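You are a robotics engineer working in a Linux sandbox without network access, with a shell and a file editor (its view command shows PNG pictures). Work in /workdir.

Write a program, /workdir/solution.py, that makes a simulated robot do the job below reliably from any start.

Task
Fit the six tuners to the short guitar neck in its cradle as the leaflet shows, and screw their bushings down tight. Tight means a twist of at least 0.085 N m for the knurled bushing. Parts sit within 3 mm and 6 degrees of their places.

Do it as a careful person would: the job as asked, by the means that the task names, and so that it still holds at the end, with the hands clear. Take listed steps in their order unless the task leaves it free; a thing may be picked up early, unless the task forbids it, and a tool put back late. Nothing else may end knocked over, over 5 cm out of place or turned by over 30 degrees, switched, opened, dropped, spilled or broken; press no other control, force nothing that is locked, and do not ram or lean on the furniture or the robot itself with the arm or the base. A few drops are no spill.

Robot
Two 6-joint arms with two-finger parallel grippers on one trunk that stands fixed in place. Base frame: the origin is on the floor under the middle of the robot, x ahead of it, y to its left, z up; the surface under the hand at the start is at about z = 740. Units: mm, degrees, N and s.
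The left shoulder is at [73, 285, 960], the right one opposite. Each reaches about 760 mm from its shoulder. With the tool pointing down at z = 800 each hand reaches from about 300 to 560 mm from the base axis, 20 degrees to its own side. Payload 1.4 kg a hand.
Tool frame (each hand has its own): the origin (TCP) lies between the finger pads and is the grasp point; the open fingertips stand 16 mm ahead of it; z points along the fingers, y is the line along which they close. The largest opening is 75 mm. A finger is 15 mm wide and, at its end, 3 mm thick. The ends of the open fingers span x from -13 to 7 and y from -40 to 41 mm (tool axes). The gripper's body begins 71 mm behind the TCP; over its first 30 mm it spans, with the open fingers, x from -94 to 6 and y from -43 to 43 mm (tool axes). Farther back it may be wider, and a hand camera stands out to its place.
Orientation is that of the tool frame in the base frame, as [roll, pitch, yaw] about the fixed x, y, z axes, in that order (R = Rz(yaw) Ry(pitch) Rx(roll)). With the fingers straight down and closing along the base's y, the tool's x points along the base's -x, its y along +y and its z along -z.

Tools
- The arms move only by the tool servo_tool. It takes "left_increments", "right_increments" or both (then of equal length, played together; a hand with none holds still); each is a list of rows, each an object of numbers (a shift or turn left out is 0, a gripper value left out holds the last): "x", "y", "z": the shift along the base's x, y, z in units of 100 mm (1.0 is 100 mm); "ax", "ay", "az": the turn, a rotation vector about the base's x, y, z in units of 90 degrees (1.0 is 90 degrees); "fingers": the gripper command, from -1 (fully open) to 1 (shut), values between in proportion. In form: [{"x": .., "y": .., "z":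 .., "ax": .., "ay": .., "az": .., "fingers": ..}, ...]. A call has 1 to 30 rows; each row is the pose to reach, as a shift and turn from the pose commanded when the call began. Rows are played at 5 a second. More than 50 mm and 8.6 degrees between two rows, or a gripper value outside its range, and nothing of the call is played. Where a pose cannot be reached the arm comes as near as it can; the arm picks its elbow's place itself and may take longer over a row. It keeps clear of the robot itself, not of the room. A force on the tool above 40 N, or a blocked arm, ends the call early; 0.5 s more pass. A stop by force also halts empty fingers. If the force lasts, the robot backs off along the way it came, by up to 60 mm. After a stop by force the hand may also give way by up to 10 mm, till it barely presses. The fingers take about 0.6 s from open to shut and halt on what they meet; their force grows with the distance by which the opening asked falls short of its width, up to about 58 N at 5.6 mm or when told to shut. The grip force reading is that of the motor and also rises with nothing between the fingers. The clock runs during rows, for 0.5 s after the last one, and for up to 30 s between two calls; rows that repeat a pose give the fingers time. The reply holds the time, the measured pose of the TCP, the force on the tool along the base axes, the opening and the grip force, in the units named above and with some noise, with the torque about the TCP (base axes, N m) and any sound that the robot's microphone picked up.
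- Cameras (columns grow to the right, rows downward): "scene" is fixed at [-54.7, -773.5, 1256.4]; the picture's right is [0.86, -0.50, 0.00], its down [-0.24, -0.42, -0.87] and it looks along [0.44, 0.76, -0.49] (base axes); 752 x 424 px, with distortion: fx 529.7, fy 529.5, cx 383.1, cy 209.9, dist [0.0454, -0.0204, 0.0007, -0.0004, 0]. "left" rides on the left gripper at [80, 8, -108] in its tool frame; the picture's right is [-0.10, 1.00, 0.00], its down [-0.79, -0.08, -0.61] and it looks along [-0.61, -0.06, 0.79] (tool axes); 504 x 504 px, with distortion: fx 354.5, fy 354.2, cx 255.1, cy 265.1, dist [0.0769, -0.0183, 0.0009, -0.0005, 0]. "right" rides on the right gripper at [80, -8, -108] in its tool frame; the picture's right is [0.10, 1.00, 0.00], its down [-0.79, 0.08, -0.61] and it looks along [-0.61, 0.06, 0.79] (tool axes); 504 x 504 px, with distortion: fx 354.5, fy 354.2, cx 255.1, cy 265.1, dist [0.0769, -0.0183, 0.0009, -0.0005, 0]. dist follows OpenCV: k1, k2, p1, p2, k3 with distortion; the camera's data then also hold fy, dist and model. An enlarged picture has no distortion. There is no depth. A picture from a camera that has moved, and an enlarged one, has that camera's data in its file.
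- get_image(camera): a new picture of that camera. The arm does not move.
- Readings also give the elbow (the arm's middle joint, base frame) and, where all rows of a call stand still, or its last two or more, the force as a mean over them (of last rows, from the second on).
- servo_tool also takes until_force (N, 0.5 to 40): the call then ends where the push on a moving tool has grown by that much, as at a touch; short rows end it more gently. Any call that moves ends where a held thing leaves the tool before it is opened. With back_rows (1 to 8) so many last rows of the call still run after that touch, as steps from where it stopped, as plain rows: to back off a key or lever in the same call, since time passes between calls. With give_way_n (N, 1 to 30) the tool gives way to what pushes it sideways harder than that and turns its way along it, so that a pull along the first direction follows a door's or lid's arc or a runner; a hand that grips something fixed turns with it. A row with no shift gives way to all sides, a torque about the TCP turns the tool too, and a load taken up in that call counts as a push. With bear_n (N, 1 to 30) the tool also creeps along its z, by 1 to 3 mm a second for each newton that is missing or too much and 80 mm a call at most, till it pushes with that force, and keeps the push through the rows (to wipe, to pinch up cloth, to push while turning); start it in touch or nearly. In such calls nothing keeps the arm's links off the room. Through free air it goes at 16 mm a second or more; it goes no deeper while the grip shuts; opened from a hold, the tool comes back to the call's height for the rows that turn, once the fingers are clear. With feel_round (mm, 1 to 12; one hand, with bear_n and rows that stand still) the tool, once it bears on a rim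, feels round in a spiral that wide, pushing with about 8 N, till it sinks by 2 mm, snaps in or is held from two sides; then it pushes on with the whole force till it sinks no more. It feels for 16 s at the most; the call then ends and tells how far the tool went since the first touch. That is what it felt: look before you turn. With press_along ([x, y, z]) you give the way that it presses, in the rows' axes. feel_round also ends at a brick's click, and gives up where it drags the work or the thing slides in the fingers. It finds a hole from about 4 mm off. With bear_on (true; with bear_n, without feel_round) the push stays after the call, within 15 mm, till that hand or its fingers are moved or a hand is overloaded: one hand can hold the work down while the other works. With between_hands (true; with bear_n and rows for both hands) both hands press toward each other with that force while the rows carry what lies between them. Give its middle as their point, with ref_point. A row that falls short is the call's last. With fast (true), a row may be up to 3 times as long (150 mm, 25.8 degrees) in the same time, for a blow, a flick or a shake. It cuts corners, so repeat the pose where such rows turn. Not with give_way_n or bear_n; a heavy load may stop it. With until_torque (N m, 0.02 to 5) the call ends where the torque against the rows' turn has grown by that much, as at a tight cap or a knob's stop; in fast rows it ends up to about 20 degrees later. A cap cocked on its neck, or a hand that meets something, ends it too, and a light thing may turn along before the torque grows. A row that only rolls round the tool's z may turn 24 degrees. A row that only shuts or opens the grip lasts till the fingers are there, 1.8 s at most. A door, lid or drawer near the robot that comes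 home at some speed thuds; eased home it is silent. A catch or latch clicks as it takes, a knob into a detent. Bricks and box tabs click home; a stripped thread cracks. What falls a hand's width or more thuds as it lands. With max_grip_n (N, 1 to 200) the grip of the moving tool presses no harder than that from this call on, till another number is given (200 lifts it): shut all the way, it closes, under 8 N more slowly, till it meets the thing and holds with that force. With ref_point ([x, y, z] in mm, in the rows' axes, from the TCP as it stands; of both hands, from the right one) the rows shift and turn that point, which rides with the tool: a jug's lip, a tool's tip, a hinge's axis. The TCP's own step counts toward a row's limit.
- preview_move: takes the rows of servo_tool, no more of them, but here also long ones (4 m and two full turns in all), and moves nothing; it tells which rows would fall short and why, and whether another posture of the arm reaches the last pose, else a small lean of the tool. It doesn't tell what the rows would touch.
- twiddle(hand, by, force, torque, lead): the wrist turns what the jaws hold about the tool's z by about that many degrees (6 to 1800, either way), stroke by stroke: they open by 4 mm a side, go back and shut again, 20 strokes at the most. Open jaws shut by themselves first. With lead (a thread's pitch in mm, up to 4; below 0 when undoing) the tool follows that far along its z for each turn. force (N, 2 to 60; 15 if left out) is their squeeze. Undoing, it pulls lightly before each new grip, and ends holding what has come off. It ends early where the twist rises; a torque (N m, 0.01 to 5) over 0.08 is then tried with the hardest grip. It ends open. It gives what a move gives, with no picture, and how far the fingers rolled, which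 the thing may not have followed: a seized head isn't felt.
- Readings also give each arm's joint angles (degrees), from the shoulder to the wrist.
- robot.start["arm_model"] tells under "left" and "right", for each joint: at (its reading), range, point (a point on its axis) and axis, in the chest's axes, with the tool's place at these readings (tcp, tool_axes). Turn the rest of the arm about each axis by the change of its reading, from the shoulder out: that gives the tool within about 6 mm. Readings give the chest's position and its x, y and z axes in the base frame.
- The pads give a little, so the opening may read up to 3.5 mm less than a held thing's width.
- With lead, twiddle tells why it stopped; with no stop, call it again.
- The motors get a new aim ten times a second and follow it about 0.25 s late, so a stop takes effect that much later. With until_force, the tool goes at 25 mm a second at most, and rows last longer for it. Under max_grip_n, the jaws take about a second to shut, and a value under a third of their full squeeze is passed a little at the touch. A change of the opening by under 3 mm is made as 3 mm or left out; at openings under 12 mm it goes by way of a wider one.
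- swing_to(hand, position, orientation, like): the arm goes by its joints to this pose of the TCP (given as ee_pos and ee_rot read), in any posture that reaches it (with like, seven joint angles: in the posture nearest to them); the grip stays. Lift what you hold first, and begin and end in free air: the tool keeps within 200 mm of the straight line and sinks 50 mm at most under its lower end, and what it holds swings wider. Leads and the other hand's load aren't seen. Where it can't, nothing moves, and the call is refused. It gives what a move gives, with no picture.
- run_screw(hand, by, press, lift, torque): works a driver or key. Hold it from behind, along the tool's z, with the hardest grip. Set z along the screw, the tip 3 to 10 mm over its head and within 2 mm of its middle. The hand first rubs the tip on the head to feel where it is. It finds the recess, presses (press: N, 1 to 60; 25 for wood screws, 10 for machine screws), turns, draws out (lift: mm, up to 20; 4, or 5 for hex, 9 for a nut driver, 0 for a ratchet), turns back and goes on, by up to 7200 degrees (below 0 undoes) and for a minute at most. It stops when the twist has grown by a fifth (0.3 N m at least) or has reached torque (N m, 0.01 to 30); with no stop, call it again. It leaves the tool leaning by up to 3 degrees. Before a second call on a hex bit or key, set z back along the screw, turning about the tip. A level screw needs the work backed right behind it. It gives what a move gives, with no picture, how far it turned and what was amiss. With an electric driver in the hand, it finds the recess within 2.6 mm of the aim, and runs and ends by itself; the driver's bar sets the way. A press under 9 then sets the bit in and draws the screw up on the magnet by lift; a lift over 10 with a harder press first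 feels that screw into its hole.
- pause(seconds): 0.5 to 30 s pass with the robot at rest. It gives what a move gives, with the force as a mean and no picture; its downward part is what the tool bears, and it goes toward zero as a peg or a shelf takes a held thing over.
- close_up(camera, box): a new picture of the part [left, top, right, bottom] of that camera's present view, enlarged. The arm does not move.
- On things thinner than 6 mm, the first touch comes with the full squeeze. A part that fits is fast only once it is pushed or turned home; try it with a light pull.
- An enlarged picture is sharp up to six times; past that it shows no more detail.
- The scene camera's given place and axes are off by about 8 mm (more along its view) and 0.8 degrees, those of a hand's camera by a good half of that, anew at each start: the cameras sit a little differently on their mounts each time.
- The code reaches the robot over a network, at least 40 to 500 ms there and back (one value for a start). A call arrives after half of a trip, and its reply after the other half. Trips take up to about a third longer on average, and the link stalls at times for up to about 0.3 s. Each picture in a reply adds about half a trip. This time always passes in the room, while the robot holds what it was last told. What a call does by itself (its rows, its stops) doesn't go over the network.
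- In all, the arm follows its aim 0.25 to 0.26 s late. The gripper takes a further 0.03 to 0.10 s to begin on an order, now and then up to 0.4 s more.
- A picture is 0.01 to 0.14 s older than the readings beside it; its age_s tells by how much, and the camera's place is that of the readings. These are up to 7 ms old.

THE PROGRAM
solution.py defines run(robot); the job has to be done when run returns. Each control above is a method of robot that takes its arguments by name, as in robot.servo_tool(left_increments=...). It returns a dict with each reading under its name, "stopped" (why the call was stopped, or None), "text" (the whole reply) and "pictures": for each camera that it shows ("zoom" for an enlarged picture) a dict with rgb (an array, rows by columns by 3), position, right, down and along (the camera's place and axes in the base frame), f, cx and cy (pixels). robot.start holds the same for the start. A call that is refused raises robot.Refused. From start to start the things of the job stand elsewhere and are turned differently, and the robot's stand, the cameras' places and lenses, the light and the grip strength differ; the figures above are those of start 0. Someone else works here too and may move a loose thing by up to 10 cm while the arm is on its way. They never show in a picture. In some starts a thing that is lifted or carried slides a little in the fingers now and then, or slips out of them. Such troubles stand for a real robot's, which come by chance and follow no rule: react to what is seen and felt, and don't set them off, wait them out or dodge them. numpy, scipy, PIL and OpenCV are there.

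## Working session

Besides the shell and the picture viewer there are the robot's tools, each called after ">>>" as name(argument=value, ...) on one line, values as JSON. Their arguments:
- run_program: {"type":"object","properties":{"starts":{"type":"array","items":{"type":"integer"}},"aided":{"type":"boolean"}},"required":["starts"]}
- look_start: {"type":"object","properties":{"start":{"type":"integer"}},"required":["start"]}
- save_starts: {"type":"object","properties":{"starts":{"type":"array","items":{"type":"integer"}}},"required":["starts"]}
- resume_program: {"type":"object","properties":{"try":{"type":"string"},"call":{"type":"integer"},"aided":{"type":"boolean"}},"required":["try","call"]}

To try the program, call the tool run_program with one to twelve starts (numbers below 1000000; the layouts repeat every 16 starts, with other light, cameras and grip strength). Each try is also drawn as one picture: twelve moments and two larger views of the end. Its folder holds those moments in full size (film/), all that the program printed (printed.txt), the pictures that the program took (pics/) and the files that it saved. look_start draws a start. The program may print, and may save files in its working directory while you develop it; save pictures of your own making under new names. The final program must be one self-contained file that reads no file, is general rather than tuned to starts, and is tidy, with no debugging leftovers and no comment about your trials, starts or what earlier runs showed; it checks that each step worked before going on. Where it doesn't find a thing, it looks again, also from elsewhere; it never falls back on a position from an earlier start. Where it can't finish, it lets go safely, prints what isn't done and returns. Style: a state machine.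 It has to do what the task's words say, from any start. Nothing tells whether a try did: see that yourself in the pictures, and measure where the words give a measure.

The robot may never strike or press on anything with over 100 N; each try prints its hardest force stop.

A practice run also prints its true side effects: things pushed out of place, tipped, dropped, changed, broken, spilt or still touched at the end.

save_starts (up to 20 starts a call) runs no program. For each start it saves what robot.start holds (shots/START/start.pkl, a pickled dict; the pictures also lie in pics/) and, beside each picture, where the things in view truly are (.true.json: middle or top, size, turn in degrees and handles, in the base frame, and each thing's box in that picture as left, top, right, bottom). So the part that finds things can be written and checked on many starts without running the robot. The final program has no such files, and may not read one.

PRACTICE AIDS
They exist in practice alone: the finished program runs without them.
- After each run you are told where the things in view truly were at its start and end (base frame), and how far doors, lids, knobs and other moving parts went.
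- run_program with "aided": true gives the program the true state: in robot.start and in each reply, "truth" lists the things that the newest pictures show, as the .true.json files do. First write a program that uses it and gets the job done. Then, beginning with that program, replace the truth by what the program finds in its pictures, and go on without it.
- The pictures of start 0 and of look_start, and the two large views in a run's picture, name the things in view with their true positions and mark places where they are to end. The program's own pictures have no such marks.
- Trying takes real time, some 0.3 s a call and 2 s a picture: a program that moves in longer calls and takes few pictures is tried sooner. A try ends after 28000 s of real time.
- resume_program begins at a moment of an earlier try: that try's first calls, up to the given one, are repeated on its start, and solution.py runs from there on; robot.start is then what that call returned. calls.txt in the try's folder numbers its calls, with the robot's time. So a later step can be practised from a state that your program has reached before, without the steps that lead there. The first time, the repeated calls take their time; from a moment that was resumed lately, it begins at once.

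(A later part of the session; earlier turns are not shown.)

>>> run_program(starts=[100,101,102,103,104,105,106,107,108,109,110,111], aided=true)

```text
start 100: the program ran to its end; ended at 2157 s after 1043 calls; force stops 0; side effects: none; picture: runs/058_start100/film.png
truly, at the start (base frame, mm): short guitar neck middle [473.0, 209.0, 753.0], turned -95.0 degrees; sealed tuner middle [298.0, -286.0, 749.0], turned 47.0 degrees; sealed tuner middle [199.0, -193.0, 760.0], turned -3.0 degrees; sealed tuner middle [337.0, -210.0, 769.0], turned 180.0 degrees; sealed tuner middle [377.0, -210.0, 769.0], turned 180.0 degrees; sealed tuner middle [347.0, -293.0, 760.0], turned 38.0 degrees; sealed tuner middle [442.0, -146.0, 769.0], turned 128.0 degrees; knurled bushing middle [241.0, 75.0, 746.0], turned 135.0 degrees; knurled bushing middle [603.0, -213.0, 746.0], turned 156.0 degrees; knurled bushing middle [337.0, -149.0, 755.0], turned 90.0 degrees; knurled bushing middle [368.0, -110.0, 746.0], turned 100.0 degrees; knurled bushing middle [368.0, -152.0, 755.0], turned -157.0 degrees; knurled bushing middle [532.0, -130.0, 746.0], turned 79.0 degrees; neck cradle middle [317.0, 220.0, 765.0], turned -90.0 degrees; tuner board middle [357.0, -185.0, 749.0], turned -90.0 degrees; tuner leaflet middle [706.0, 94.0, 873.0], turned -100.0 degrees
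truly, at the end (base frame, mm): short guitar neck middle [317.0, 213.0, 790.0], turned -90.0 degrees; sealed tuner middle [356.0, 37.0, 785.0], turned -94.0 degrees; sealed tuner middle [356.0, -5.0, 785.0], turned -94.0 degrees; sealed tuner middle [356.0, -47.0, 785.0], turned -94.0 degrees; sealed tuner middle [278.0, -45.0, 785.0], turned 86.0 degrees; sealed tuner middle [278.0, -3.0, 785.0], turned 87.0 degrees; sealed tuner middle [278.0, 39.0, 785.0], turned 86.0 degrees; knurled bushing middle [293.0, 38.0, 792.0], turned 111.0 degrees; knurled bushing middle [293.0, -4.0, 792.0], turned -115.0 degrees; knurled bushing middle [293.0, -46.0, 792.0], turned 98.0 degrees; knurled bushing middle [341.0, -4.0, 792.0], turned 113.0 degrees; knurled bushing middle [341.0, -46.0, 792.0], turned 165.0 degrees; knurled bushing middle [341.0, 38.0, 792.0], turned 50.0 degrees; tuner board middle [358.0, -185.0, 749.0], turned -90.0 degrees; neck cradle middle [317.0, 221.0, 765.0], turned -90.0 degrees; red plug middle [419.0, -550.0, 746.0], turned 90.0 degrees
truly, parts that move: shipping box right side turns from 90 (shut) to 0 (open) degrees: 0 at the start, 0 to 0 on the way, 0 at the end
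Trouble in INSPECT: the neck does not lie in its seat
Trouble in LAY_NECK: the cradle or the neck is not where it was
[1043 t=2157 real=4231 pics=315]

start 101: the program ran to its end; ended at 1786 s after 942 calls; force stops 0; side effects: none; picture: runs/058_start101/film.png
truly, at the start (base frame, mm): short guitar neck middle [569.0, 259.0, 753.0], turned -84.0 degrees; sealed tuner middle [393.0, -269.0, 760.0], turned -50.0 degrees; sealed tuner middle [300.0, 1.0, 760.0], turned 115.0 degrees; sealed tuner middle [437.0, -160.0, 769.0], turned -180.0 degrees; sealed tuner middle [477.0, -160.0, 769.0], turned -180.0 degrees; sealed tuner middle [376.0, -171.0, 769.0], turned -81.0 degrees; sealed tuner middle [602.0, -109.0, 762.0], turned -141.0 degrees; knurled bushing middle [315.0, 229.0, 746.0], turned 96.0 degrees; knurled bushing middle [708.0, -85.0, 746.0], turned 16.0 degrees; knurled bushing middle [465.0, -50.0, 746.0], turned -29.0 degrees; knurled bushing middle [428.0, -106.0, 755.0], turned -134.0 degrees; knurled bushing middle [504.0, -96.0, 755.0], turned 169.0 degrees; knurled bushing middle [615.0, -162.0, 746.0], turned -65.0 degrees; neck cradle middle [417.0, 270.0, 765.0], turned -90.0 degrees; tuner board middle [457.0, -135.0, 749.0], turned -90.0 degrees; red patch lead middle [539.0, -416.0, 743.0]
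truly, at the end (base frame, mm): short guitar neck middle [417.0, 260.0, 790.0], turned -90.0 degrees; sealed tuner middle [457.0, 85.0, 785.0], turned -94.0 degrees; sealed tuner middle [379.0, 44.0, 785.0], turned 86.0 degrees; sealed tuner middle [457.0, 1.0, 785.0], turned -94.0 degrees; sealed tuner middle [379.0, 2.0, 785.0], turned 87.0 degrees; sealed tuner middle [456.0, 43.0, 785.0], turned -94.0 degrees; sealed tuner middle [379.0, 86.0, 785.0], turned 86.0 degrees; knurled bushing middle [394.0, 85.0, 792.0], turned 65.0 degrees; knurled bushing middle [442.0, 86.0, 792.0], turned 19.0 degrees; knurled bushing middle [394.0, 43.0, 792.0], turned -66.0 degrees; knurled bushing middle [394.0, 1.0, 792.0], turned -144.0 degrees; knurled bushing middle [442.0, 2.0, 792.0], turned 93.0 degrees; knurled bushing middle [441.0, 44.0, 792.0], turned -136.0 degrees; tuner board middle [457.0, -135.0, 749.0], turned -90.0 degrees; neck cradle middle [417.0, 269.0, 765.0], turned -90.0 degrees; red plug middle [519.0, -500.0, 746.0], turned 90.0 degrees
[942 t=1786 real=3785 pics=239]

start 102: the program ran to its end; ended at 2593 s after 1435 calls; force stops 0; side effects: none; picture: runs/058_start102/film.png
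truly, at the start (base frame, mm): short guitar neck middle [529.0, 351.0, 753.0], turned -89.0 degrees; sealed tuner middle [380.0, -188.0, 760.0], turned 0.0 degrees; sealed tuner middle [501.0, -220.0, 760.0], turned -54.0 degrees; sealed tuner middle [437.0, -110.0, 769.0], turned -180.0 degrees; sealed tuner middle [477.0, -110.0, 769.0], turned -180.0 degrees; sealed tuner middle [292.0, -34.0, 760.0], turned 164.0 degrees; sealed tuner middle [579.0, -97.0, 769.0], turned -4.0 degrees; knurled bushing middle [314.0, 131.0, 746.0], turned 90.0 degrees; knurled bushing middle [623.0, 30.0, 746.0], turned -147.0 degrees; knurled bushing middle [525.0, 14.0, 746.0], turned 43.0 degrees; knurled bushing middle [477.0, -49.0, 755.0], turned 90.0 degrees; knurled bushing middle [517.0, -49.0, 755.0], turned 90.0 degrees; knurled bushing middle [607.0, -25.0, 746.0], turned -175.0 degrees; neck cradle middle [417.0, 320.0, 765.0], turned -90.0 degrees; red plug middle [519.0, -450.0, 746.0], turned 90.0 degrees; red patch lead middle [539.0, -366.0, 743.0]
truly, at the end (base frame, mm): short guitar neck middle [417.0, 312.0, 790.0], turned -90.0 degrees; sealed tuner middle [377.0, 54.0, 785.0], turned 86.0 degrees; sealed tuner middle [455.0, 52.0, 785.0], turned -94.0 degrees; sealed tuner middle [377.0, 96.0, 785.0], turned 86.0 degrees; sealed tuner middle [377.0, 138.0, 785.0], turned 86.0 degrees; sealed tuner middle [455.0, 136.0, 785.0], turned -94.0 degrees; sealed tuner middle [455.0, 94.0, 785.0], turned -94.0 degrees; knurled bushing middle [440.0, 137.0, 792.0], turned 134.0 degrees; knurled bushing middle [440.0, 95.0, 792.0], turned -149.0 degrees; knurled bushing middle [440.0, 53.0, 792.0], turned 72.0 degrees; knurled bushing middle [392.0, 53.0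, 792.0], turned 83.0 degrees; knurled bushing middle [392.0, 95.0, 792.0], turned 77.0 degrees; knurled bushing middle [392.0, 137.0, 792.0], turned -15.0 degrees; tuner board middle [457.0, -85.0, 749.0], turned -90.0 degrees; neck cradle middle [417.0, 320.0, 765.0], turned -90.0 degrees; tuner leaflet middle [757.0, 203.0, 873.0], turned -90.0 degrees
Trouble in SEAT_TUNER: the cradle or the neck is not where it was
Trouble in SEAT_TUNER: the cradle or the neck is not where it was
Trouble in SEAT_TUNER: the cradle or the neck is not where it was
Trouble in SEAT_TUNER: the cradle or the neck is not where it was
Trouble in CARRY: the left arm was stopped: stopped in row 5 (left hand): the held thing left the tool; the commanded pose is now the measured one
[1435 t=2593 real=4693 pics=287]

start 103: the program ran to its end; ended at 2095 s after 1178 calls; force stops 0; side effects: none; picture: runs/058_start103/film.png
truly, at the start (base frame, mm): short guitar neck middle [472.0, 176.0, 753.0], turned -92.0 degrees; sealed tuner middle [454.0, -398.0, 760.0], turned -105.0 degrees; sealed tuner middle [227.0, -181.0, 764.0], turned -40.0 degrees; sealed tuner middle [316.0, -268.0, 769.0], turned 39.0 degrees; sealed tuner middle [377.0, -260.0, 769.0], turned 180.0 degrees; sealed tuner middle [395.0, -355.0, 760.0], turned 180.0 degrees; sealed tuner middle [471.0, -258.0, 769.0], turned 93.0 degrees; knurled bushing middle [580.0, -339.0, 746.0], turned -162.0 degrees; knurled bushing middle [337.0, -199.0, 755.0], turned 90.0 degrees; knurled bushing middle [377.0, -199.0, 755.0], turned 90.0 degrees; knurled bushing middle [410.0, -240.0, 755.0], turned -99.0 degrees; knurled bushing middle [506.0, -212.0, 746.0], turned -178.0 degrees; neck cradle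 middle [317.0, 170.0, 765.0], turned -90.0 degrees; tuner board middle [357.0, -235.0, 749.0], turned -90.0 degrees; red patch lead middle [439.0, -517.0, 743.0]; blue patch lead middle [521.0, -516.0, 743.0]
truly, at the end (base frame, mm): short guitar neck middle [317.0, 162.0, 790.0], turned -90.0 degrees; sealed tuner middle [355.0, -14.0, 785.0], turned -94.0 degrees; sealed tuner middle [277.0, -12.0, 785.0], turned 86.0 degrees; sealed tuner middle [277.0, -96.0, 785.0], turned 86.0 degrees; sealed tuner middle [355.0, -56.0, 785.0], turned -94.0 degrees; sealed tuner middle [355.0, -98.0, 785.0], turned -94.0 degrees; sealed tuner middle [277.0, -54.0, 785.0], turned 87.0 degrees; knurled bushing middle [340.0, -13.0, 792.0], turned -90.0 degrees; knurled bushing middle [292.0, -97.0, 792.0], turned -74.0 degrees; knurled bushing middle [340.0, -55.0, 792.0], turned 54.0 degrees; knurled bushing middle [292.0, -55.0, 792.0], turned 54.0 degrees; knurled bushing middle [340.0, -97.0, 792.0], turned -134.0 degrees; knurled bushing middle [292.0, -13.0, 792.0], turned -171.0 degrees; tuner board middle [357.0, -235.0, 749.0], turned -90.0 degrees; neck cradle middle [317.0, 170.0, 765.0], turned -90.0 degrees; tuner leaflet middle [687.0, -20.0, 873.0], turned -101.0 degrees
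Trouble in CARRY: a place is out of the right arm's reach
Trouble in CARRY: the bushing can't be brought on as it lies in the fingers
Trouble in CARRY: the bushing can't be brought on as it lies in the fingers
[1178 t=2095 real=4086 pics=337]

start 104: the program ran to its end; ended at 1861 s after 961 calls; force stops 0; side effects: none; picture: runs/058_start104/film.png
truly, at the start (base frame, mm): short guitar neck middle [523.0, 279.0, 753.0], turned -96.0 degrees; sealed tuner middle [238.0, -4.0, 760.0], turned 7.0 degrees; sealed tuner middle [350.0, -266.0, 760.0], turned 27.0 degrees; sealed tuner middle [387.0, -160.0, 769.0], turned -180.0 degrees; sealed tuner middle [424.0, -161.0, 769.0], turned 1.0 degrees; sealed tuner middle [543.0, -242.0, 760.0], turned 177.0 degrees; sealed tuner middle [573.0, -101.0, 760.0], turned -137.0 degrees; knurled bushing middle [292.0, 38.0, 746.0], turned -161.0 degrees; knurled bushing middle [408.0, -56.0, 746.0], turned 122.0 degrees; knurled bushing middle [459.0, -107.0, 755.0], turned 142.0 degrees; knurled bushing middle [378.0, -108.0, 755.0], turned -79.0 degrees; knurled bushing middle [506.0, -56.0, 746.0], turned -77.0 degrees; neck cradle middle [367.0, 270.0, 765.0], turned -90.0 degrees; red plug middle [469.0, -500.0, 746.0], turned 90.0 degrees; red patch lead middle [489.0, -416.0, 743.0]; red plug middle [509.0, -500.0, 746.0], turned 86.0 degrees
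truly, at the end (base frame, mm): short guitar neck middle [365.0, 263.0, 790.0], turned -90.0 degrees; sealed tuner middle [326.0, 89.0, 785.0], turned 86.0 degrees; sealed tuner middle [325.0, 47.0, 785.0], turned 86.0 degrees; sealed tuner middle [403.0, 44.0, 785.0], turned -94.0 degrees; sealed tuner middle [325.0, 5.0, 785.0], turned 86.0 degrees; sealed tuner middle [403.0, 2.0, 785.0], turned -95.0 degrees; sealed tuner middle [403.0, 86.0, 785.0], turned -95.0 degrees; knurled bushing middle [388.0, 87.0, 792.0], turned -122.0 degrees; knurled bushing middle [340.0, 4.0, 792.0], turned 76.0 degrees; knurled bushing middle [388.0, 45.0, 792.0], turned 61.0 degrees; knurled bushing middle [340.0, 46.0, 792.0], turned 110.0 degrees; knurled bushing middle [388.0, 3.0, 792.0], turned -14.0 degrees; knurled bushing middle [341.0, 88.0, 792.0], turned -99.0 degrees; tuner board middle [407.0, -135.0, 749.0], turned -90.0 degrees; neck cradle middle [366.0, 270.0, 765.0], turned -90.0 degrees; red plug middle [469.0, -500.0, 746.0], turned 90.0 degrees
Trouble in SCREW: the jaws missed the bushing's head
[961 t=1861 real=3699 pics=229]

start 105: the program ran to its end; ended at 1794 s after 905 calls; force stops 0; side effects: none; picture: runs/058_start105/film.png
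truly, at the start (base frame, mm): short guitar neck middle [491.0, 256.0, 753.0], turned -93.0 degrees; sealed tuner middle [683.0, -214.0, 760.0], turned -46.0 degrees; sealed tuner middle [359.0, -314.0, 760.0], turned -124.0 degrees; sealed tuner middle [387.0, -210.0, 769.0], turned -180.0 degrees; sealed tuner middle [455.0, -199.0, 769.0], turned -76.0 degrees; sealed tuner middle [243.0, -233.0, 760.0], turned -97.0 degrees; sealed tuner middle [570.0, -194.0, 760.0], turned 55.0 degrees; knurled bushing middle [580.0, -84.0, 746.0], turned 118.0 degrees; knurled bushing middle [569.0, -4.0, 746.0], turned 122.0 degrees; knurled bushing middle [446.0, -137.0, 755.0], turned -135.0 degrees; knurled bushing middle [455.0, -87.0, 746.0], turned -87.0 degrees; knurled bushing middle [423.0, -97.0, 746.0], turned -135.0 degrees; knurled bushing middle [492.0, -138.0, 755.0], turned -21.0 degrees; neck cradle middle [367.0, 220.0, 765.0], turned -90.0 degrees; red plug middle [469.0, -550.0, 746.0], turned 90.0 degrees; red patch lead middle [489.0, -466.0, 743.0]
truly, at the end (base frame, mm): short guitar neck middle [367.0, 211.0, 790.0], turned -90.0 degrees; sealed tuner middle [329.0, 37.0, 785.0], turned 86.0 degrees; sealed tuner middle [406.0, 35.0, 785.0], turned -94.0 degrees; sealed tuner middle [406.0, -49.0, 785.0], turned -94.0 degrees; sealed tuner middle [406.0, -7.0, 785.0], turned -94.0 degrees; sealed tuner middle [328.0, -5.0, 785.0], turned 86.0 degrees; sealed tuner middle [329.0, -47.0, 785.0], turned 87.0 degrees; knurled bushing middle [343.0, 36.0, 792.0], turned 5.0 degrees; knurled bushing middle [343.0, -6.0, 792.0], turned -36.0 degrees; knurled bushing middle [343.0, -48.0, 792.0], turned -145.0 degrees; knurled bushing middle [391.0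, -6.0, 792.0], turned -97.0 degrees; knurled bushing middle [391.0, -48.0, 792.0], turned -138.0 degrees; knurled bushing middle [391.0, 36.0, 792.0], turned 2.0 degrees; tuner board middle [407.0, -185.0, 749.0], turned -90.0 degrees; neck cradle middle [367.0, 219.0, 765.0], turned -90.0 degrees; red plug middle [469.0, -550.0, 746.0], turned 90.0 degrees
[905 t=1794 real=3727 pics=238]

start 106: the program ran to its end; ended at 3705 s after 1743 calls; force stops 0; side effects: none; picture: runs/058_start106/film.png
truly, at the start (base frame, mm): short guitar neck middle [469.0, 261.0, 753.0], turned -90.0 degrees; sealed tuner middle [284.0, -257.0, 760.0], turned 161.0 degrees; sealed tuner middle [432.0, -309.0, 760.0], turned 85.0 degrees; sealed tuner middle [337.0, -160.0, 769.0], turned -180.0 degrees; sealed tuner middle [377.0, -160.0, 769.0], turned -180.0 degrees; sealed tuner middle [542.0, 31.0, 760.0], turned -166.0 degrees; sealed tuner middle [496.0, -64.0, 760.0], turned 88.0 degrees; knurled bushing middle [226.0, -34.0, 746.0], turned 10.0 degrees; knurled bushing middle [437.0, -203.0, 747.0], turned 73.0 degrees; knurled bushing middle [332.0, -46.0, 747.0], turned -126.0 degrees; knurled bushing middle [399.0, -47.0, 746.0], turned 79.0 degrees; knurled bushing middle [408.0, -128.0, 755.0], turned 175.0 degrees; knurled bushing middle [513.0, -125.0, 746.0], turned 8.0 degrees; neck cradle middle [317.0, 270.0, 765.0], turned -90.0 degrees; tuner board middle [357.0, -135.0, 749.0], turned -90.0 degrees; tuner leaflet middle [705.0, 159.0, 873.0], turned -80.0 degrees
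truly, at the end (base frame, mm): short guitar neck middle [317.0, 262.0, 790.0], turned -90.0 degrees; sealed tuner middle [278.0, 87.0, 785.0], turned 90.0 degrees; sealed tuner middle [278.0, 3.0, 785.0], turned 89.0 degrees; sealed tuner middle [278.0, 45.0, 785.0], turned 90.0 degrees; sealed tuner middle [356.0, 3.0, 785.0], turned -89.0 degrees; sealed tuner middle [356.0, 45.0, 785.0], turned -90.0 degrees; sealed tuner middle [356.0, 87.0, 785.0], turned -90.0 degrees; knurled bushing middle [293.0, 45.0, 798.0], turned -3.0 degrees; knurled bushing middle [525.0, -337.0, 746.0], turned -107.0 degrees; knurled bushing middle [341.0, 87.0, 798.0], turned 69.0 degrees; knurled bushing middle [341.0, 45.0, 798.0], turned 77.0 degrees; knurled bushing middle [293.0, 3.0, 798.0], turned 161.0 degrees; knurled bushing middle [341.0, 3.0, 798.0], turned 82.0 degrees; blue patch lead middle [521.0, -416.0, 743.0]; yellow patch lead middle [603.0, -416.0, 743.0]; red patch lead middle [439.0, -416.0, 743.0]
Trouble in FETCH: the fingers met something on their way down
Trouble in CARRY: the bushing can't be brought on as it lies in the fingers
Trouble in SET_BUSHING: the bushing has slid in the fingers
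Trouble in CARRY: the bushing can't be brought on as it lies in the fingers
Trouble in CARRY: a place is out of the right arm's reach
Trouble in CARRY: the bushing can't be brought on as it lies in the fingers
Trouble in CARRY: the bushing can't be brought on as it lies in the fingers
[1743 t=3704 real=5562 pics=831]

start 107: the program ran to its end; ended at 1914 s after 949 calls; force stops 0; side effects: none; picture: runs/058_start107/film.png
truly, at the start (base frame, mm): short guitar neck middle [573.0, 121.0, 753.0], turned -90.0 degrees; sealed tuner middle [586.0, -416.0, 760.0], turned -143.0 degrees; sealed tuner middle [307.0, -165.0, 760.0], turned -109.0 degrees; sealed tuner middle [437.0, -310.0, 769.0], turned 180.0 degrees; sealed tuner middle [477.0, -310.0, 769.0], turned 180.0 degrees; sealed tuner middle [431.0, -426.0, 760.0], turned -79.0 degrees; sealed tuner middle [591.0, -323.0, 763.0], turned 165.0 degrees; knurled bushing middle [450.0, -466.0, 746.0], turned 153.0 degrees; knurled bushing middle [315.0, -101.0, 746.0], turned -145.0 degrees; knurled bushing middle [424.0, -218.0, 747.0], turned -58.0 degrees; knurled bushing middle [477.0, -249.0, 755.0], turned 90.0 degrees; knurled bushing middle [517.0, -249.0, 755.0], turned 90.0 degrees; knurled bushing middle [613.0, -221.0, 746.0], turned 170.0 degrees; neck cradle middle [417.0, 120.0, 765.0], turned -90.0 degrees; red patch lead middle [539.0, -567.0, 743.0]; tuner board middle [457.0, -285.0, 749.0], turned -90.0 degrees
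truly, at the end (base frame, mm): short guitar neck middle [418.0, 111.0, 790.0], turned -90.0 degrees; sealed tuner middle [379.0, -147.0, 785.0], turned 86.0 degrees; sealed tuner middle [379.0, -105.0, 785.0], turned 86.0 degrees; sealed tuner middle [457.0, -149.0, 785.0], turned -94.0 degrees; sealed tuner middle [457.0, -107.0, 785.0], turned -94.0 degrees; sealed tuner middle [457.0, -65.0, 785.0], turned -94.0 degrees; sealed tuner middle [379.0, -63.0, 785.0], turned 86.0 degrees; knurled bushing middle [442.0, -148.0, 792.0], turned 80.0 degrees; knurled bushing middle [394.0, -148.0, 792.0], turned 162.0 degrees; knurled bushing middle [394.0, -64.0, 792.0], turned -54.0 degrees; knurled bushing middle [442.0, -106.0, 792.0], turned 81.0 degrees; knurled bushing middle [442.0, -64.0, 792.0], turned -171.0 degrees; knurled bushing middle [394.0, -106.0, 792.0], turned 107.0 degrees; tuner board middle [458.0, -285.0, 749.0], turned -90.0 degrees; neck cradle middle [417.0, 119.0, 765.0], turned -90.0 degrees; carton middle [417.0, 610.0, 750.0], turned 0.0 degrees
truly, parts that move: shipping box right front ear turns from 90 (shut) to 0 (open) degrees: -0 at the start, -0 to -0 on the way, -0 at the end
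[949 t=1913 real=4031 pics=271]

start 108: the program ran to its end; ended at 1744 s after 872 calls; force stops 0; side effects: none; picture: runs/058_start108/film.png
truly, at the start (base frame, mm): short guitar neck middle [468.0, 258.0, 753.0], turned -91.0 degrees; sealed tuner middle [191.0, 66.0, 760.0], turned -4.0 degrees; sealed tuner middle [258.0, -263.0, 760.0], turned -10.0 degrees; sealed tuner middle [323.0, -185.0, 769.0], turned -156.0 degrees; sealed tuner middle [377.0, -160.0, 769.0], turned 180.0 degrees; sealed tuner middle [529.0, -237.0, 760.0], turned 111.0 degrees; sealed tuner middle [513.0, -88.0, 760.0], turned 36.0 degrees; knurled bushing middle [357.0, -52.0, 746.0], turned -89.0 degrees; knurled bushing middle [399.0, -34.0, 746.0], turned 159.0 degrees; knurled bushing middle [370.0, -107.0, 755.0], turned 136.0 degrees; knurled bushing middle [457.0, -99.0, 755.0], turned 90.0 degrees; tuner board middle [357.0, -135.0, 749.0], turned -90.0 degrees; neck cradle middle [317.0, 270.0, 765.0], turned -90.0 degrees; red patch lead middle [439.0, -417.0, 743.0]; blue patch lead middle [521.0, -416.0, 743.0]; tuner leaflet middle [705.0, 149.0, 873.0], turned -103.0 degrees
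truly, at the end (base frame, mm): short guitar neck middle [315.0, 262.0, 790.0], turned -90.0 degrees; sealed tuner middle [354.0, 86.0, 785.0], turned -95.0 degrees; sealed tuner middle [275.0, 4.0, 785.0], turned 85.0 degrees; sealed tuner middle [353.0, 44.0, 785.0], turned -95.0 degrees; sealed tuner middle [353.0, 2.0, 785.0], turned -95.0 degrees; sealed tuner middle [276.0, 46.0, 785.0], turned 85.0 degrees; sealed tuner middle [276.0, 88.0, 785.0], turned 85.0 degrees; knurled bushing middle [291.0, 45.0, 792.0], turned -98.0 degrees; knurled bushing middle [291.0, 87.0, 792.0], turned -88.0 degrees; knurled bushing middle [339.0, 45.0, 792.0], turned 133.0 degrees; knurled bushing middle [338.0, 3.0, 792.0], turned 153.0 degrees; knurled bushing middle [290.0, 3.0, 792.0], turned -84.0 degrees; knurled bushing middle [339.0, 87.0, 792.0], turned 46.0 degrees; neck cradle middle [316.0, 270.0, 765.0], turned -90.0 degrees; tuner board middle [357.0, -135.0, 749.0], turned -90.0 degrees; red plug middle [419.0, -500.0, 746.0], turned 90.0 degrees
[872 t=1744 real=3618 pics=231]

start 109: the program ran to its end; ended at 2381 s after 1062 calls; force stops 0; side effects: none; picture: runs/058_start109/film.png
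truly, at the start (base frame, mm): short guitar neck middle [566.0, 180.0, 753.0], turned -97.0 degrees; sealed tuner middle [367.0, -169.0, 769.0], turned 37.0 degrees; sealed tuner middle [708.0, -308.0, 760.0], turned 125.0 degrees; sealed tuner middle [437.0, -260.0, 769.0], turned 180.0 degrees; sealed tuner middle [498.0, -284.0, 769.0], turned 72.0 degrees; sealed tuner middle [328.0, -80.0, 760.0], turned 35.0 degrees; sealed tuner middle [631.0, -204.0, 760.0], turned -63.0 degrees; knurled bushing middle [759.0, -302.0, 746.0], turned -97.0 degrees; knurled bushing middle [293.0, -283.0, 746.0], turned -34.0 degrees; knurled bushing middle [492.0, -236.0, 755.0], turned -32.0 degrees; knurled bushing middle [456.0, -154.0, 746.0], turned -42.0 degrees; knurled bushing middle [517.0, -144.0, 746.0], turned -85.0 degrees; knurled bushing middle [606.0, -253.0, 746.0], turned -61.0 degrees; tuner board middle [457.0, -235.0, 749.0], turned -90.0 degrees; neck cradle middle [417.0, 170.0, 765.0], turned -90.0 degrees; red patch lead middle [539.0, -517.0, 743.0]
truly, at the end (base frame, mm): short guitar neck middle [416.0, 162.0, 790.0], turned -90.0 degrees; sealed tuner middle [377.0, -54.0, 785.0], turned 86.0 degrees; sealed tuner middle [455.0, -56.0, 785.0], turned -94.0 degrees; sealed tuner middle [377.0, -96.0, 785.0], turned 87.0 degrees; sealed tuner middle [377.0, -12.0, 785.0], turned 85.0 degrees; sealed tuner middle [455.0, -98.0, 785.0], turned -94.0 degrees; sealed tuner middle [455.0, -14.0, 785.0], turned -94.0 degrees; knurled bushing middle [392.0, -13.0, 792.0], turned 17.0 degrees; knurled bushing middle [392.0, -97.0, 792.0], turned -107.0 degrees; knurled bushing middle [440.0, -97.0, 792.0], turned -51.0 degrees; knurled bushing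 middle [440.0, -55.0, 792.0], turned -73.0 degrees; knurled bushing middle [392.0, -55.0, 792.0], turned 155.0 degrees; knurled bushing middle [440.0, -13.0, 792.0], turned -8.0 degrees; tuner board middle [457.0, -235.0, 749.0], turned -90.0 degrees; neck cradle middle [417.0, 170.0, 765.0], turned -90.0 degrees; red patch lead middle [539.0, -517.0, 743.0]
truly, parts that move: shipping box right front ear turns from 90 (shut) to 0 (open) degrees: -0 at the start, -0 to -0 on the way, -0 at the end
Trouble in FETCH: the jaws closed on 0 mm instead of 13
[1062 t=2380 real=4296 pics=282]

start 110: the program ran to its end; ended at 1769 s after 903 calls; force stops 0; side effects: none; picture: runs/058_start110/film.png
truly, at the start (base frame, mm): short guitar neck middle [602.0, 124.0, 753.0], turned -92.0 degrees; sealed tuner middle [291.0, -230.0, 760.0], turned -25.0 degrees; sealed tuner middle [461.0, -450.0, 760.0], turned -71.0 degrees; sealed tuner middle [437.0, -310.0, 769.0], turned 180.0 degrees; sealed tuner middle [477.0, -310.0, 769.0], turned 180.0 degrees; sealed tuner middle [716.0, -376.0, 760.0], turned -59.0 degrees; sealed tuner middle [557.0, -310.0, 769.0], turned 180.0 degrees; knurled bushing middle [527.0, -135.0, 746.0], turned -127.0 degrees; knurled bushing middle [388.0, -396.0, 746.0], turned -159.0 degrees; knurled bushing middle [437.0, -249.0, 755.0], turned 90.0 degrees; knurled bushing middle [466.0, -209.0, 746.0], turned -150.0 degrees; knurled bushing middle [510.0, -197.0, 746.0], turned -87.0 degrees; knurled bushing middle [608.0, -308.0, 746.0], turned -103.0 degrees; tuner board middle [457.0, -285.0, 749.0], turned -90.0 degrees; neck cradle middle [417.0, 120.0, 765.0], turned -90.0 degrees; red patch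 lead middle [539.0, -567.0, 743.0]
truly, at the end (base frame, mm): short guitar neck middle [417.0, 111.0, 790.0], turned -90.0 degrees; sealed tuner middle [379.0, -147.0, 785.0], turned 86.0 degrees; sealed tuner middle [456.0, -65.0, 785.0], turned -94.0 degrees; sealed tuner middle [456.0, -149.0, 785.0], turned -94.0 degrees; sealed tuner middle [456.0, -107.0, 785.0], turned -94.0 degrees; sealed tuner middle [379.0, -105.0, 785.0], turned 86.0 degrees; sealed tuner middle [378.0, -63.0, 785.0], turned 86.0 degrees; knurled bushing middle [441.0, -64.0, 792.0], turned -102.0 degrees; knurled bushing middle [441.0, -148.0, 792.0], turned 162.0 degrees; knurled bushing middle [393.0, -106.0, 792.0], turned 88.0 degrees; knurled bushing middle [394.0, -148.0, 792.0], turned -144.0 degrees; knurled bushing middle [442.0, -105.0, 792.0], turned -85.0 degrees; knurled bushing middle [393.0, -64.0, 792.0], turned 82.0 degrees; neck cradle middle [417.0, 119.0, 765.0], turned -90.0 degrees; tuner board middle [457.0, -285.0, 749.0], turned -90.0 degrees; carton middle [417.0, 610.0, 750.0], turned 0.0 degrees
truly, parts that move: shipping box right front ear turns from 90 (shut) to 0 (open) degrees: -0 at the start, -0 to -0 on the way, -0 at the end
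Trouble in INSPECT: the neck does not lie in its seat
Trouble in FETCH: the jaws closed on 0 mm instead of 13
[903 t=1768 real=3621 pics=249]

start 111: the program ran to its end; ended at 1681 s after 855 calls; force stops 0; side effects: none; picture: runs/058_start111/film.png
truly, at the start (base frame, mm): short guitar neck middle [482.0, 205.0, 753.0], turned -90.0 degrees; sealed tuner middle [240.0, -220.0, 760.0], turned -91.0 degrees; sealed tuner middle [691.0, -235.0, 760.0], turned 57.0 degrees; sealed tuner middle [387.0, -260.0, 769.0], turned 180.0 degrees; sealed tuner middle [427.0, -260.0, 769.0], turned 180.0 degrees; sealed tuner middle [252.0, -78.0, 760.0], turned 13.0 degrees; sealed tuner middle [507.0, -260.0, 769.0], turned 180.0 degrees; knurled bushing middle [502.0, -316.0, 746.0], turned 136.0 degrees; knurled bushing middle [255.0, -179.0, 746.0], turned -153.0 degrees; knurled bushing middle [387.0, -199.0, 755.0], turned 90.0 degrees; knurled bushing middle [477.0, -198.0, 755.0], turned -99.0 degrees; knurled bushing middle [449.0, -124.0, 746.0], turned -171.0 degrees; knurled bushing middle [569.0, -166.0, 746.0], turned 155.0 degrees; tuner board middle [407.0, -235.0, 749.0], turned -90.0 degrees; neck cradle middle [367.0, 170.0, 765.0], turned -90.0 degrees; red patch lead middle [489.0, -517.0, 743.0]
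truly, at the end (base frame, mm): short guitar neck middle [368.0, 161.0, 790.0], turned -90.0 degrees; sealed tuner middle [330.0, -55.0, 785.0], turned 86.0 degrees; sealed tuner middle [330.0, -97.0, 785.0], turned 87.0 degrees; sealed tuner middle [407.0, -15.0, 785.0], turned -94.0 degrees; sealed tuner middle [408.0, -99.0, 785.0], turned -94.0 degrees; sealed tuner middle [329.0, -13.0, 785.0], turned 86.0 degrees; sealed tuner middle [407.0, -57.0, 785.0], turned -94.0 degrees; knurled bushing middle [345.0, -98.0, 792.0], turned 129.0 degrees; knurled bushing middle [345.0, -56.0, 792.0], turned -115.0 degrees; knurled bushing middle [344.0, -14.0, 792.0], turned 57.0 degrees; knurled bushing middle [393.0, -98.0, 792.0], turned -107.0 degrees; knurled bushing middle [392.0, -56.0, 792.0], turned 164.0 degrees; knurled bushing middle [392.0, -14.0, 792.0], turned 60.0 degrees; neck cradle middle [368.0, 169.0, 765.0], turned -90.0 degrees; tuner board middle [408.0, -235.0, 749.0], turned -90.0 degrees; carton middle [367.0, 660.0, 750.0], turned 0.0 degrees
truly, parts that move: shipping box right front ear turns from 90 (shut) to 0 (open) degrees: -0 at the start, -0 to -0 on the way, -0 at the end
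[855 t=1681 real=3569 pics=226]
```

```bash
cd /workdir; grep -v "local\|examine\|^    turn\|track\|stock\|sink" runs/058_start106/log.txt | awk '/LAY_NECK/{f=1} f' | grep -v "^==\|took" | cut -c1-175 | sed 's/  */ /g' | awk 'NR>45' | head -120
```

```text
 hold v245 B0.91 w12.9 offset [-0.2 0.2 13.6] change [ 0.1 -0. 0.1 -0. 0.7 0. ] at [292.5 44.5 809. ] t0.5 b-90 | bush[292, 45, 816] y-3 t1
 hold v246 B0.89 w12.9 offset [-0.2 0.2 13.6] change [ 0.1 0. 0.1 -0. 0.9 0. ] at [293.3 45.6 803.9] t0.8 b-89 | bush[292, 45, 811] y-3 t1
 hold v247 B0.90 w12.9 offset [-0.1 0.2 13.3] change [ 0. -0. 0. 0.1 0.3 -0. ] at [294.1 44.8 818.8] t0.5 b-90 | bush[293, 44, 825] y-3 t2
 hold v248 B0.90 w12.9 offset [-0.1 0.2 13.3] change [ 0.1 -0. 0.1 0. 0.5 -0. ] at [293.3 46.4 809.1] t0.2 b-90 | bush[293, 47, 815] y-3 t1
 check_bushing 7 v249 [293.8 44.1 791.7] t0.3 b0 | bush[293, 45, 798] y-3 t0
 sight True v251 B0.92 [328.6 -44.3 745.8] t89.2 b54 moved [ 0.9 -1.2 0.5] | bush[332, -46, 747] y-126 t90
 take cost 18.3 right w 13 [340.5 -57. 753.9] t130.7 b-56 q [ 26. 43. 106. 38. -50. -101.]
 hold v254 B0.90 w13.7 offset [-6.1 3. 18.3] change [ -0.1 0.2 0.6 53.7 -30.2 -65.2] at [329.4 -43.7 815.2] t88.4 b135 | bush[332, -46, 816] y-130 t88
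 destination [ 507.2 -284.3 743.6] t8.0 b75 q [ 18. 67. 64. 59. 34. -47.]
 hold v255 B0.91 w13.7 offset [-6.2 3.1 18.2] change [-0.1 0.1 -0.1 -0.2 -0.2 -0.1] at [ 508.8 -284.4 797.4] t8.6 b75 | bush[509, -286, 803] y97 t8
 sight True v256 B0.93 [ 506.9 -284. 741. ] t2.6 b75 moved [ 0.8 0.3 -0.8] | bush[506, -286, 746] y97 t0
 sight True v261 B0.92 [ 507. -283.9 740.4] t1.0 b75 moved [ 0.8 -0.4 0.8] | bush[506, -286, 746] y97 t0
 take cost 0.1 right w 13 [ 507.1 -284.2 757.6] t179.0 b180 q [ 1. 61. 63. 55. -1. 2.]
 hold v264 B0.91 w12.7 offset [ 0.7 -0.1 16. ] change [-0.1 0.5 -0.1 0.1 -0.7 75. ] at [ 506.6 -285.8 808.5] t0.4 b-0 | bush[507, -285, 814] y98 t0
 destination [340.7 87.8 796.7] t0.0 b-30 q [49. 54. 63. 61. -2. 79.]
 hold v265 B0.90 w12.7 offset [ 0.7 -0.1 16. ] change [-0. -0. 0. 0. 0. 0.] at [335.2 86.3 832.3] t0.9 b-29 | bush[334, 86, 837] y69 t1
 hold v266 B0.88 w12.7 offset [ 0.7 -0.1 16. ] change [ 0. -0. 0. -0. 0.2 -0. ] at [344.4 86.2 816.1] t0.5 b-30 | bush[344, 86, 822] y68 t1
 hold v267 B0.88 w12.7 offset [ 0.7 -0.1 16. ] change [-0. -0. 0. 0. 0.1 0. ] at [343.3 87.7 809.2] t0.1 b-30 | bush[344, 86, 814] y68 t1
 hold v268 B0.88 w12.7 offset [ 0.7 -0.1 16. ] change [ 0. -0. 0. -0.1 0.3 -0. ] at [340.8 88.9 805.4] t0.4 b-30 | bush[342, 88, 811] y69 t1
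 hold v269 B0.89 w12.7 offset [ 0.3 -0. 16.5] change [-0. 0. -0. -0.1 0. -0. ] at [342.9 88.7 820. ] t0.5 b-30 | bush[342, 88, 826] y69 t1
 hold v270 B0.89 w12.7 offset [ 0.2 -0. 16.5] change [-0.1 0. -0. -0.2 -0.2 -0. ] at [340.9 87. 807.3] t0.2 b-30 | bush[341, 87, 814] y69 t1
 check_bushing 7 v271 [343.1 86.9 791.7] t0.1 b0 | bush[341, 87, 798] y69 t0
 sight True v272 B0.90 [ 443.3 -204. 744.1] t91.8 b-105 moved [-0.4 -1.9 -0.8] | bush[437, -203, 747] y74 t91
 sight True v281 B0.85 [ 422.7 -203.8 754.2] t178.8 b0 moved [0.3 0.4 1.3] | 
 sight True v284 B0.92 [ 422.6 -205.7 741. ] t0.7 b0 moved [ 0.4 -0. -14.3] | 
 sight True v287 B0.86 [ 423.3 -203.7 754.1] t178.8 b0 moved [ 0.3 -1. 14.8] | 
 sight True v290 B0.92 [ 422.4 -204.2 741.1] t0.6 b-0 moved [ 0.3 -0.5 -14. ] | 
 sight True v293 B0.87 [ 422.8 -203. 753.9] t178.7 b0 moved [ 0.2 -1.2 15. ] | 
 sight True v295 B0.92 [ 422.6 -204. 741.2] t0.5 b-0 moved [ 0.1 -0.3 -13.6] | 
 take cost 2.3 right w 13 [ 422.6 -207. 761.6] t165.5 b90 q [ 1. 38. 112. 29. -15. 92.]
 hold v298 B0.81 w12.2 offset [ 0.9 -0.2 4.6] change [ 3.8 -1. -15. 121. 125.7 34.7] at [ 419.3 -200.3 824.2] t176.6 b90 | bush[419, -205, 813] y71 t180
 destination [ 497.6 -284.9 755. ] t180.0 b75 q [-11. 48. 93. 37. -18. 95.]
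 hold v299 B0.88 w12.2 offset [ 0.8 -0.2 4.5] change [-0.1 -0.1 -0.1 0. 1.4 0. ] at [ 498.6 -282.3 811.5] t178.4 b75 | bush[497, -285, 801] y56 t177
 sight True v300 B0.93 [ 496.9 -286.6 756.4] t179.3 b75 moved [ 0.3 -1.4 0.6] | 
 sight True v303 B0.88 [ 496.3 -285.2 740.3] t2.6 b-0 moved [ 0.1 -0.9 -15.4] | 
 take cost 1.2 right w 13 [ 495.8 -286.6 757.3] t167.6 b75 q [ -9. 47. 95. 35. -13. 97.]
 hold v306 B0.84 w12.6 offset [ 1.8 -0.1 1.3] change [ 3.4 0.2 -15.6 136.9 108.7 39.4] at [ 498.2 -281.5 821.3] t175.4 b75 | bush[496, -286, 810] y56 t180
PRINT Trouble in CARRY: the bushing can't be brought on as it lies in the fingers
 hold v307 B0.92 w12.6 offset [ 0.8 -0.1 2.1] change [-1. 0. 0.7 -0.1 3. -0. ] at [ 498.3 -281. 866.8] t178.3 b75 | bush[497, -285, 857] y56 t180
 destination [ 397.6 -285. 755. ] t180.0 b105 q [-11. 40. 109. 36. -13. 64.]
 hold v308 B0.84 w12.6 offset [ 0.8 -0.1 2.1] change [0. 0. 0. 0. 0.2 0. ] at [ 397.6 -284.6 808.7] t179.5 b105 | bush[398, -286, 800] y87 t178
 sight True v309 B0.92 [ 396.7 -285.7 755.7] t179.2 b105 moved [-0.6 -0.7 0.8] | bush[397, -287, 746] y87 t180
 sight True v313 B0.92 [ 397.3 -286.6 741.1] t0.5 b0 moved [ 0.6 -0.1 -15.2] | bush[397, -287, 746] y87 t180
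 take cost 3.1 right w 13 [ 397.8 -288.7 758.1] t165.5 b105 q [-12. 40. 108. 37. -13. 63.]
 hold v316 B0.74 w12.6 offset [-2.2 -2.7 17.3] change [ 1.2 -2.8 1.8 -9. -9.8 74.9] at [ 394.3 -285.2 805.6] t13.7 b-75 | bush[397, -287, 812] y87 t180
 destination [292.7 87.7 796.7] t0.0 b-180 q [ 72. 49. 77. 60. 18. -108.]
 hold v317 B0.77 w12.6 offset [2.6 1.3 1.4] change [ 4.8 4. -15.9 -11.7 174.7 39.5] at [294.1 89.8 849.8] t179.7 b0 | bush[292, 89, 841] y-17 t167
PRINT Trouble in SET_BUSHING: the bushing has slid in the fingers
 hold v318 B0.79 w12.6 offset [3.1 1.2 0.6] change [ 0.5 -0.1 -0.8 -0.7 2.1 -0.2] at [294.3 95.1 871.2] t178.2 b1 | bush[292, 93, 860] y-17 t167
PRINT Trouble in CARRY: the bushing can't be brought on as it lies in the fingers
 check_bushing 7 v319 N0.66 [342.8 85.8 791.7] t0.2 b-0 | bush[341, 87, 798] y69 t0
 check_bushing 5 v319 N0.66 [294.7 2.5 789.7] t0.1 b-0 | bush[293, 3, 798] y161 t0
 check_bushing 7 v319 N0.66 [342.9 2.4 791.7] t0.3 b-0 | bush[341, 3, 798] y82 t0
 check_bushing 7 v319 N0.66 [295.5 44.1 791.7] t0.1 b-0 | bush[293, 45, 798] y-3 t0
 check_bushing 5 v319 N0.66 [342.6 44.4 789.7] t0.2 b-0 | bush[341, 45, 798] y77 t0
 sight True v334 B0.87 [ 387. -288.7 754. ] t177.5 b-0 moved [-0.1 -0.1 0.7] | bush[385, -289, 746] y-77 t180
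 take cost 16.9 right w 13 [ 386.2 -287.3 757.8] t162.3 b-60 q [ 19. 30. 131. 16. 17. -101.]
 hold v337 B0.90 w12.6 offset [ 0.3 -0. 2.5] change [ -0.5 0.1 -0.5 -19.8 0.6 56.6] at [ 391.4 -287.3 821. ] t178.9 b-60 | bush[389, -287, 813] y-76 t180
 destination [ 507.6 -284.9 755. ] t180.0 b-60 q [ 14. 46. 99. 28. 18. -106.]
 hold v338 B0.93 w12.6 offset [ 0.2 -0. 2.5] change [-0. 0. -0. 0.1 0.1 0. ] at [ 510.3 -286.9 811.8] t179.7 b-60 | bush[509, -286, 803] y-76 t179
 sight True v339 B0.86 [ 505.5 -284.2 754.6] t178.1 b-60 moved [0.7 1.1 0.6] | bush[504, -286, 746] y-76 t180
 sight True v343 B0.92 [ 505. -285.1 740.8] t1.3 b0 moved [ -0.8 0.6 -14.8] | bush[504, -286, 746] y-76 t180
 take cost 1.1 right w 13 [ 504.2 -283.3 757.7] t166.1 b-60 q [ 12. 46. 97. 32. 13. -108.]
 hold v346 B0.75 w12.6 offset [-0.2 4.3 16.8] change [ 0.3 4.6 1.1 11.3 -29.9 -117.4] at [ 503.1 -288.1 807.1] t30.3 b120 | bush[504, -286, 813] y-76 t180
 destination [ 407.2 -284.3 743.6] t8.0 b60 q [ 19. 35. 118. 17. 22. -39.]
 hold v347 B0.73 w12.6 offset [ 3.3 -4.2 2.7] change [ 3.5 -8.5 -14.2 -20.1 -155.7 86.8] at [ 407.6 -286.3 813.7] t172.0 b-121 | bush[407, -285, 805] y-135 t157
PRINT Trouble in CARRY: a place is out of the right arm's reach
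 hold v348 B0.92 w12.5 offset [ 3.4 -0. 2.8] change [ 0.1 4.1 0.2 29. -1.6 7. ] at [ 386.7 -274.1 863.6] t157.5 b-120 | bush[389, -275, 856] y-136 t157
 destination [ 407.6 -285. 755. ] t180.0 b-90 q [ 17. 39. 110. 33. 13. -72.]
 hold v349 B0.85 w12.5 offset [ 3.4 -0.1 2.9] change [ 0.1 -0. 0. 0.2 -0.5 0. ] at [ 408.4 -285.7 808.6] t179.2 b-90 | bush[407, -285, 801] y-106 t179
 sight True v350 B0.90 [ 406.3 -284.9 755. ] t179.2 b-90 moved [-0.3 -0.2 0.8] | bush[405, -285, 746] y-106 t180
 sight True v352 B0.92 [ 406.8 -285.4 740.9] t1.0 b-0 moved [ -0.4 0.4 -14.7] | bush[405, -285, 746] y-106 t180
 take cost 3.1 right w 13 [ 406.4 -283.5 757.8] t165.9 b-75 q [ 17. 35. 118. 27. 13. -88.]
 hold v355 B0.77 w12.7 offset [1.5 3.6 3.1] change [ 4. 3. -13.3 -126.4 95.5 -6.6] at [ 404.4 -287.7 821.6] t151.9 b-75 | bush[406, -286, 813] y-107 t180
PRINT Trouble in CARRY: the bushing can't be brought on as it lies in the fingers
 hold v356 B0.90 w12.7 offset [1.5 0. 3.7] change [ 0. -3.6 0.6 -26.8 -2. -6.6] at [ 409.2 -286.7 866.2] t179.0 b-75 | bush[407, -286, 858] y-107 t180
 destination [ 507.6 -284.9 755. ] t180.0 b-60 q [ 13. 46. 96. 33. 14. -107.]
 hold v357 B0.89 w12.7 offset [1.5 0. 3.7] change [ 0. -0. 0. -0. -0.3 -0. ] at [ 505.7 -287.9 810.2] t179.3 b-60 | bush[503, -288, 802] y-92 t179
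 sight True v358 B0.91 [ 508.4 -282.9 755.5] t179.3 b-60 moved [0.5 0.8 1.1] | bush[506, -284, 746] y-92 t180
 sight True v361 B0.92 [ 508.1 -282.9 741.4] t0.6 b-0 moved [ -0.3 0.3 -15.1] | bush[506, -284, 746] y-92 t180
 take cost 5.1 right w 13 [ 507.1 -281.1 758.3] t165.6 b-60 q [ 13. 46. 97. 32. 13. -107.]
 hold v364 B0.81 w12.7 offset [ 3.9 -0.1 1.8] change [ 4.3 -0.2 -14.7 -148.4 89.3 -43.8] at [ 511. -285.7 821.2] t176.3 b-60 | bush[508, -284, 811] y-92 t179
PRINT Trouble in CARRY: the bushing can't be brought on as it lies in the fingers
 check_bushing 7 v365 N0.78 [342.3 85.5 791.7] t0.2 b-0 | bush[341, 87, 798] y69 t0
 check_bushing 5 v365 N0.78 [294.8 2.5 789.7] t0.4 b-0 | bush[293, 3, 798] y161 t0
 check_bushing 5 v365 N0.78 [342.6 2.5 789.7] t0.2 b-0 | bush[341, 3, 798] y82 t0
 check_bushing 5 v365 N0.78 [294.7 44.5 789.7] t0.1 b-0 | bush[293, 45, 798] y-3 t0
 check_bushing 7 v365 N0.78 [342.3 43.7 791.7] t0.2 b-0 | bush[341, 45, 798] y77 t0
 sight True v379 B0.88 [ 526. -337.1 754.5] t178.4 b-0 moved [-1. -0.4 16.2] | bush[525, -337, 746] y-107 t180
 sight True v384 B0.92 [ 526.3 -337.2 741.6] t0.3 b-0 moved [ 0.3 0.7 -13.5] | bush[525, -337, 746] y-107 t180
 sight True v386 B0.89 [ 525.9 -336. 755.3] t178.4 b-0 moved [ 1. 0.9 14.8] | bush[525, -337, 746] y-107 t180
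 sight True v391 B0.92 [ 526.3 -336.1 741.2] t0.6 b0 moved [ 0.4 0.2 -14.5] | bush[525, -337, 746] y-107 t180
 sight True v393 B0.90 [ 525.3 -337.2 754.3] t178.6 b-0 moved [ 0.9 0.9 15. ] | bush[525, -337, 746] y-107 t180
 sight True v395 B0.92 [ 526.2 -337.4 741.4] t0.5 b0 moved [ 0. 0.4 -13.6] | bush[525, -337, 746] y-107 t180
 sight True v397 B0.89 [ 525.7 -335.4 754.4] t178.6 b-0 moved [ 1.2 1.1 14.3] | bush[525, -337, 746] y-107 t180
 sight True v400 B0.92 [ 525.8 -337. 741.1] t0.8 b-0 moved [ 0.2 0.3 -13.6] | bush[525, -337, 746] y-107 t180
 sight True v404 B0.90 [ 525.8 -335.9 754.7] t178.3 b-0 moved [ 1.5 0.8 14.6] | bush[525, -337, 746] y-107 t180
 sight True v408 B0.92 [ 526.4 -336.6 741.3] t0.5 b-0 moved [ -0.1 0.3 -14.2] | bush[525, -337, 746] y-107 t180
 sight True v410 B0.89 [ 526. -335.3 754.4] t178.7 b-0 moved [ 1.2 1. 14.2] | bush[525, -337, 746] y-107 t180
 sight True v412 B0.92 [ 526.3 -336.8 741.1] t0.6 b-0 moved [ -0. 0.2 -14.1] | bush[525, -337, 746] y-107 t180
 sight True v414 B0.90 [ 525.5 -337.8 754.6] t178.6 b-0 moved [ 0.9 0.8 15.1] | bush[525, -337, 746] y-107 t180
 sight True v417 B0.92 [ 526.2 -336.9 741.4] t0.5 b0 moved [ -0.1 0.2 -14.3] | bush[525, -337, 746] y-107 t180
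 sight True v419 B0.90 [ 525.9 -336. 754.9] t178.5 b-0 moved [ 1.1 1. 14.6] | bush[525, -337, 746] y-107 t180
 sight True v421 B0.92 [ 526.3 -335.2 741.4] t0.5 b0 moved [ 0. 0.2 -14.1] | bush[525, -337, 746] y-107 t180
 sight True v423 B0.89 [ 525.7 -336. 754.2] t178.7 b-0 moved [ 1. 0.9 14.7] | bush[525, -337, 746] y-107 t180
 sight True v425 B0.92 [ 526.3 -335.9 741.3] t0.5 b0 moved [ -0. 0.2 -13.9] | bush[525, -337, 746] y-107 t180
 sight True v427 B0.89 [ 525.8 -335.9 754.2] t178.7 b-0 moved [ 1. 1. 14.6] | bush[525, -337, 746] y-107 t180
 sight True v429 B0.92 [ 526.1 -337.2 740.9] t1.0 b0 moved [ -0. 0.2 -14. ] | bush[525, -337, 746] y-107 t180
 sight True v431 B0.89 [ 525.8 -335.5 754.6] t178.7 b-0 moved [ 1.1 1.2 14.5] | bush[525, -337, 746] y-107 t180
 sight True v433 B0.92 [ 526.2 -336.8 741. ] t0.7 b-0 moved [ -0.1 0.1 -14.1] | bush[525, -337, 746] y-107 t180
 sight True v435 B0.89 [ 525.8 -336. 754.2] t178.8 b-0 moved [ 1.2 1.1 14.5] | bush[525, -337, 746] y-107 t180
 sight True v438 B0.92 [ 526.2 -337. 741.1] t0.8 b0 moved [ 0.3 0.5 -13.6] | bush[525, -337, 746] y-107 t180
 sight True v440 B0.89 [ 525.7 -337.2 754.4] t178.7 b-0 moved [ 0.9 1. 14.9] | bush[525, -337, 746] y-107 t180
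 sight True v442 B0.92 [ 526.3 -337.4 741.2] t0.4 b0 moved [ -0.1 0.3 -14.1] | bush[525, -337, 746] y-107 t180
 sight True v444 B0.90 [ 526.1 -335.8 754.6] t178.6 b-0 moved [ 1.2 1. 14.4] | bush[525, -337, 746] y-107 t180
 sight True v446 B0.92 [ 526.2 -337.6 741. ] t0.8 b-0 moved [ -0. 0.2 -13.9] | bush[525, -337, 746] y-107 t180
 sight True v448 B0.89 [ 525.9 -335.4 754.4] t178.6 b-0 moved [ 1.3 1.2 14.1] | bush[525, -337, 746] y-107 t180
 sight True v450 B0.92 [ 525.9 -337.1 741.1] t0.9 b-0 moved [ -0. 0.2 -13.7] | bush[525, -337, 746] y-107 t180
 sight True v452 B0.89 [ 525.8 -335.6 754.5] t178.5 b-0 moved [ 1.3 1.1 14.1] | bush[525, -337, 746] y-107 t180
 sight True v454 B0.92 [ 526. -337.2 741.1] t0.6 b0 moved [ -0.1 0.2 -14. ] | bush[525, -337, 746] y-107 t180
```

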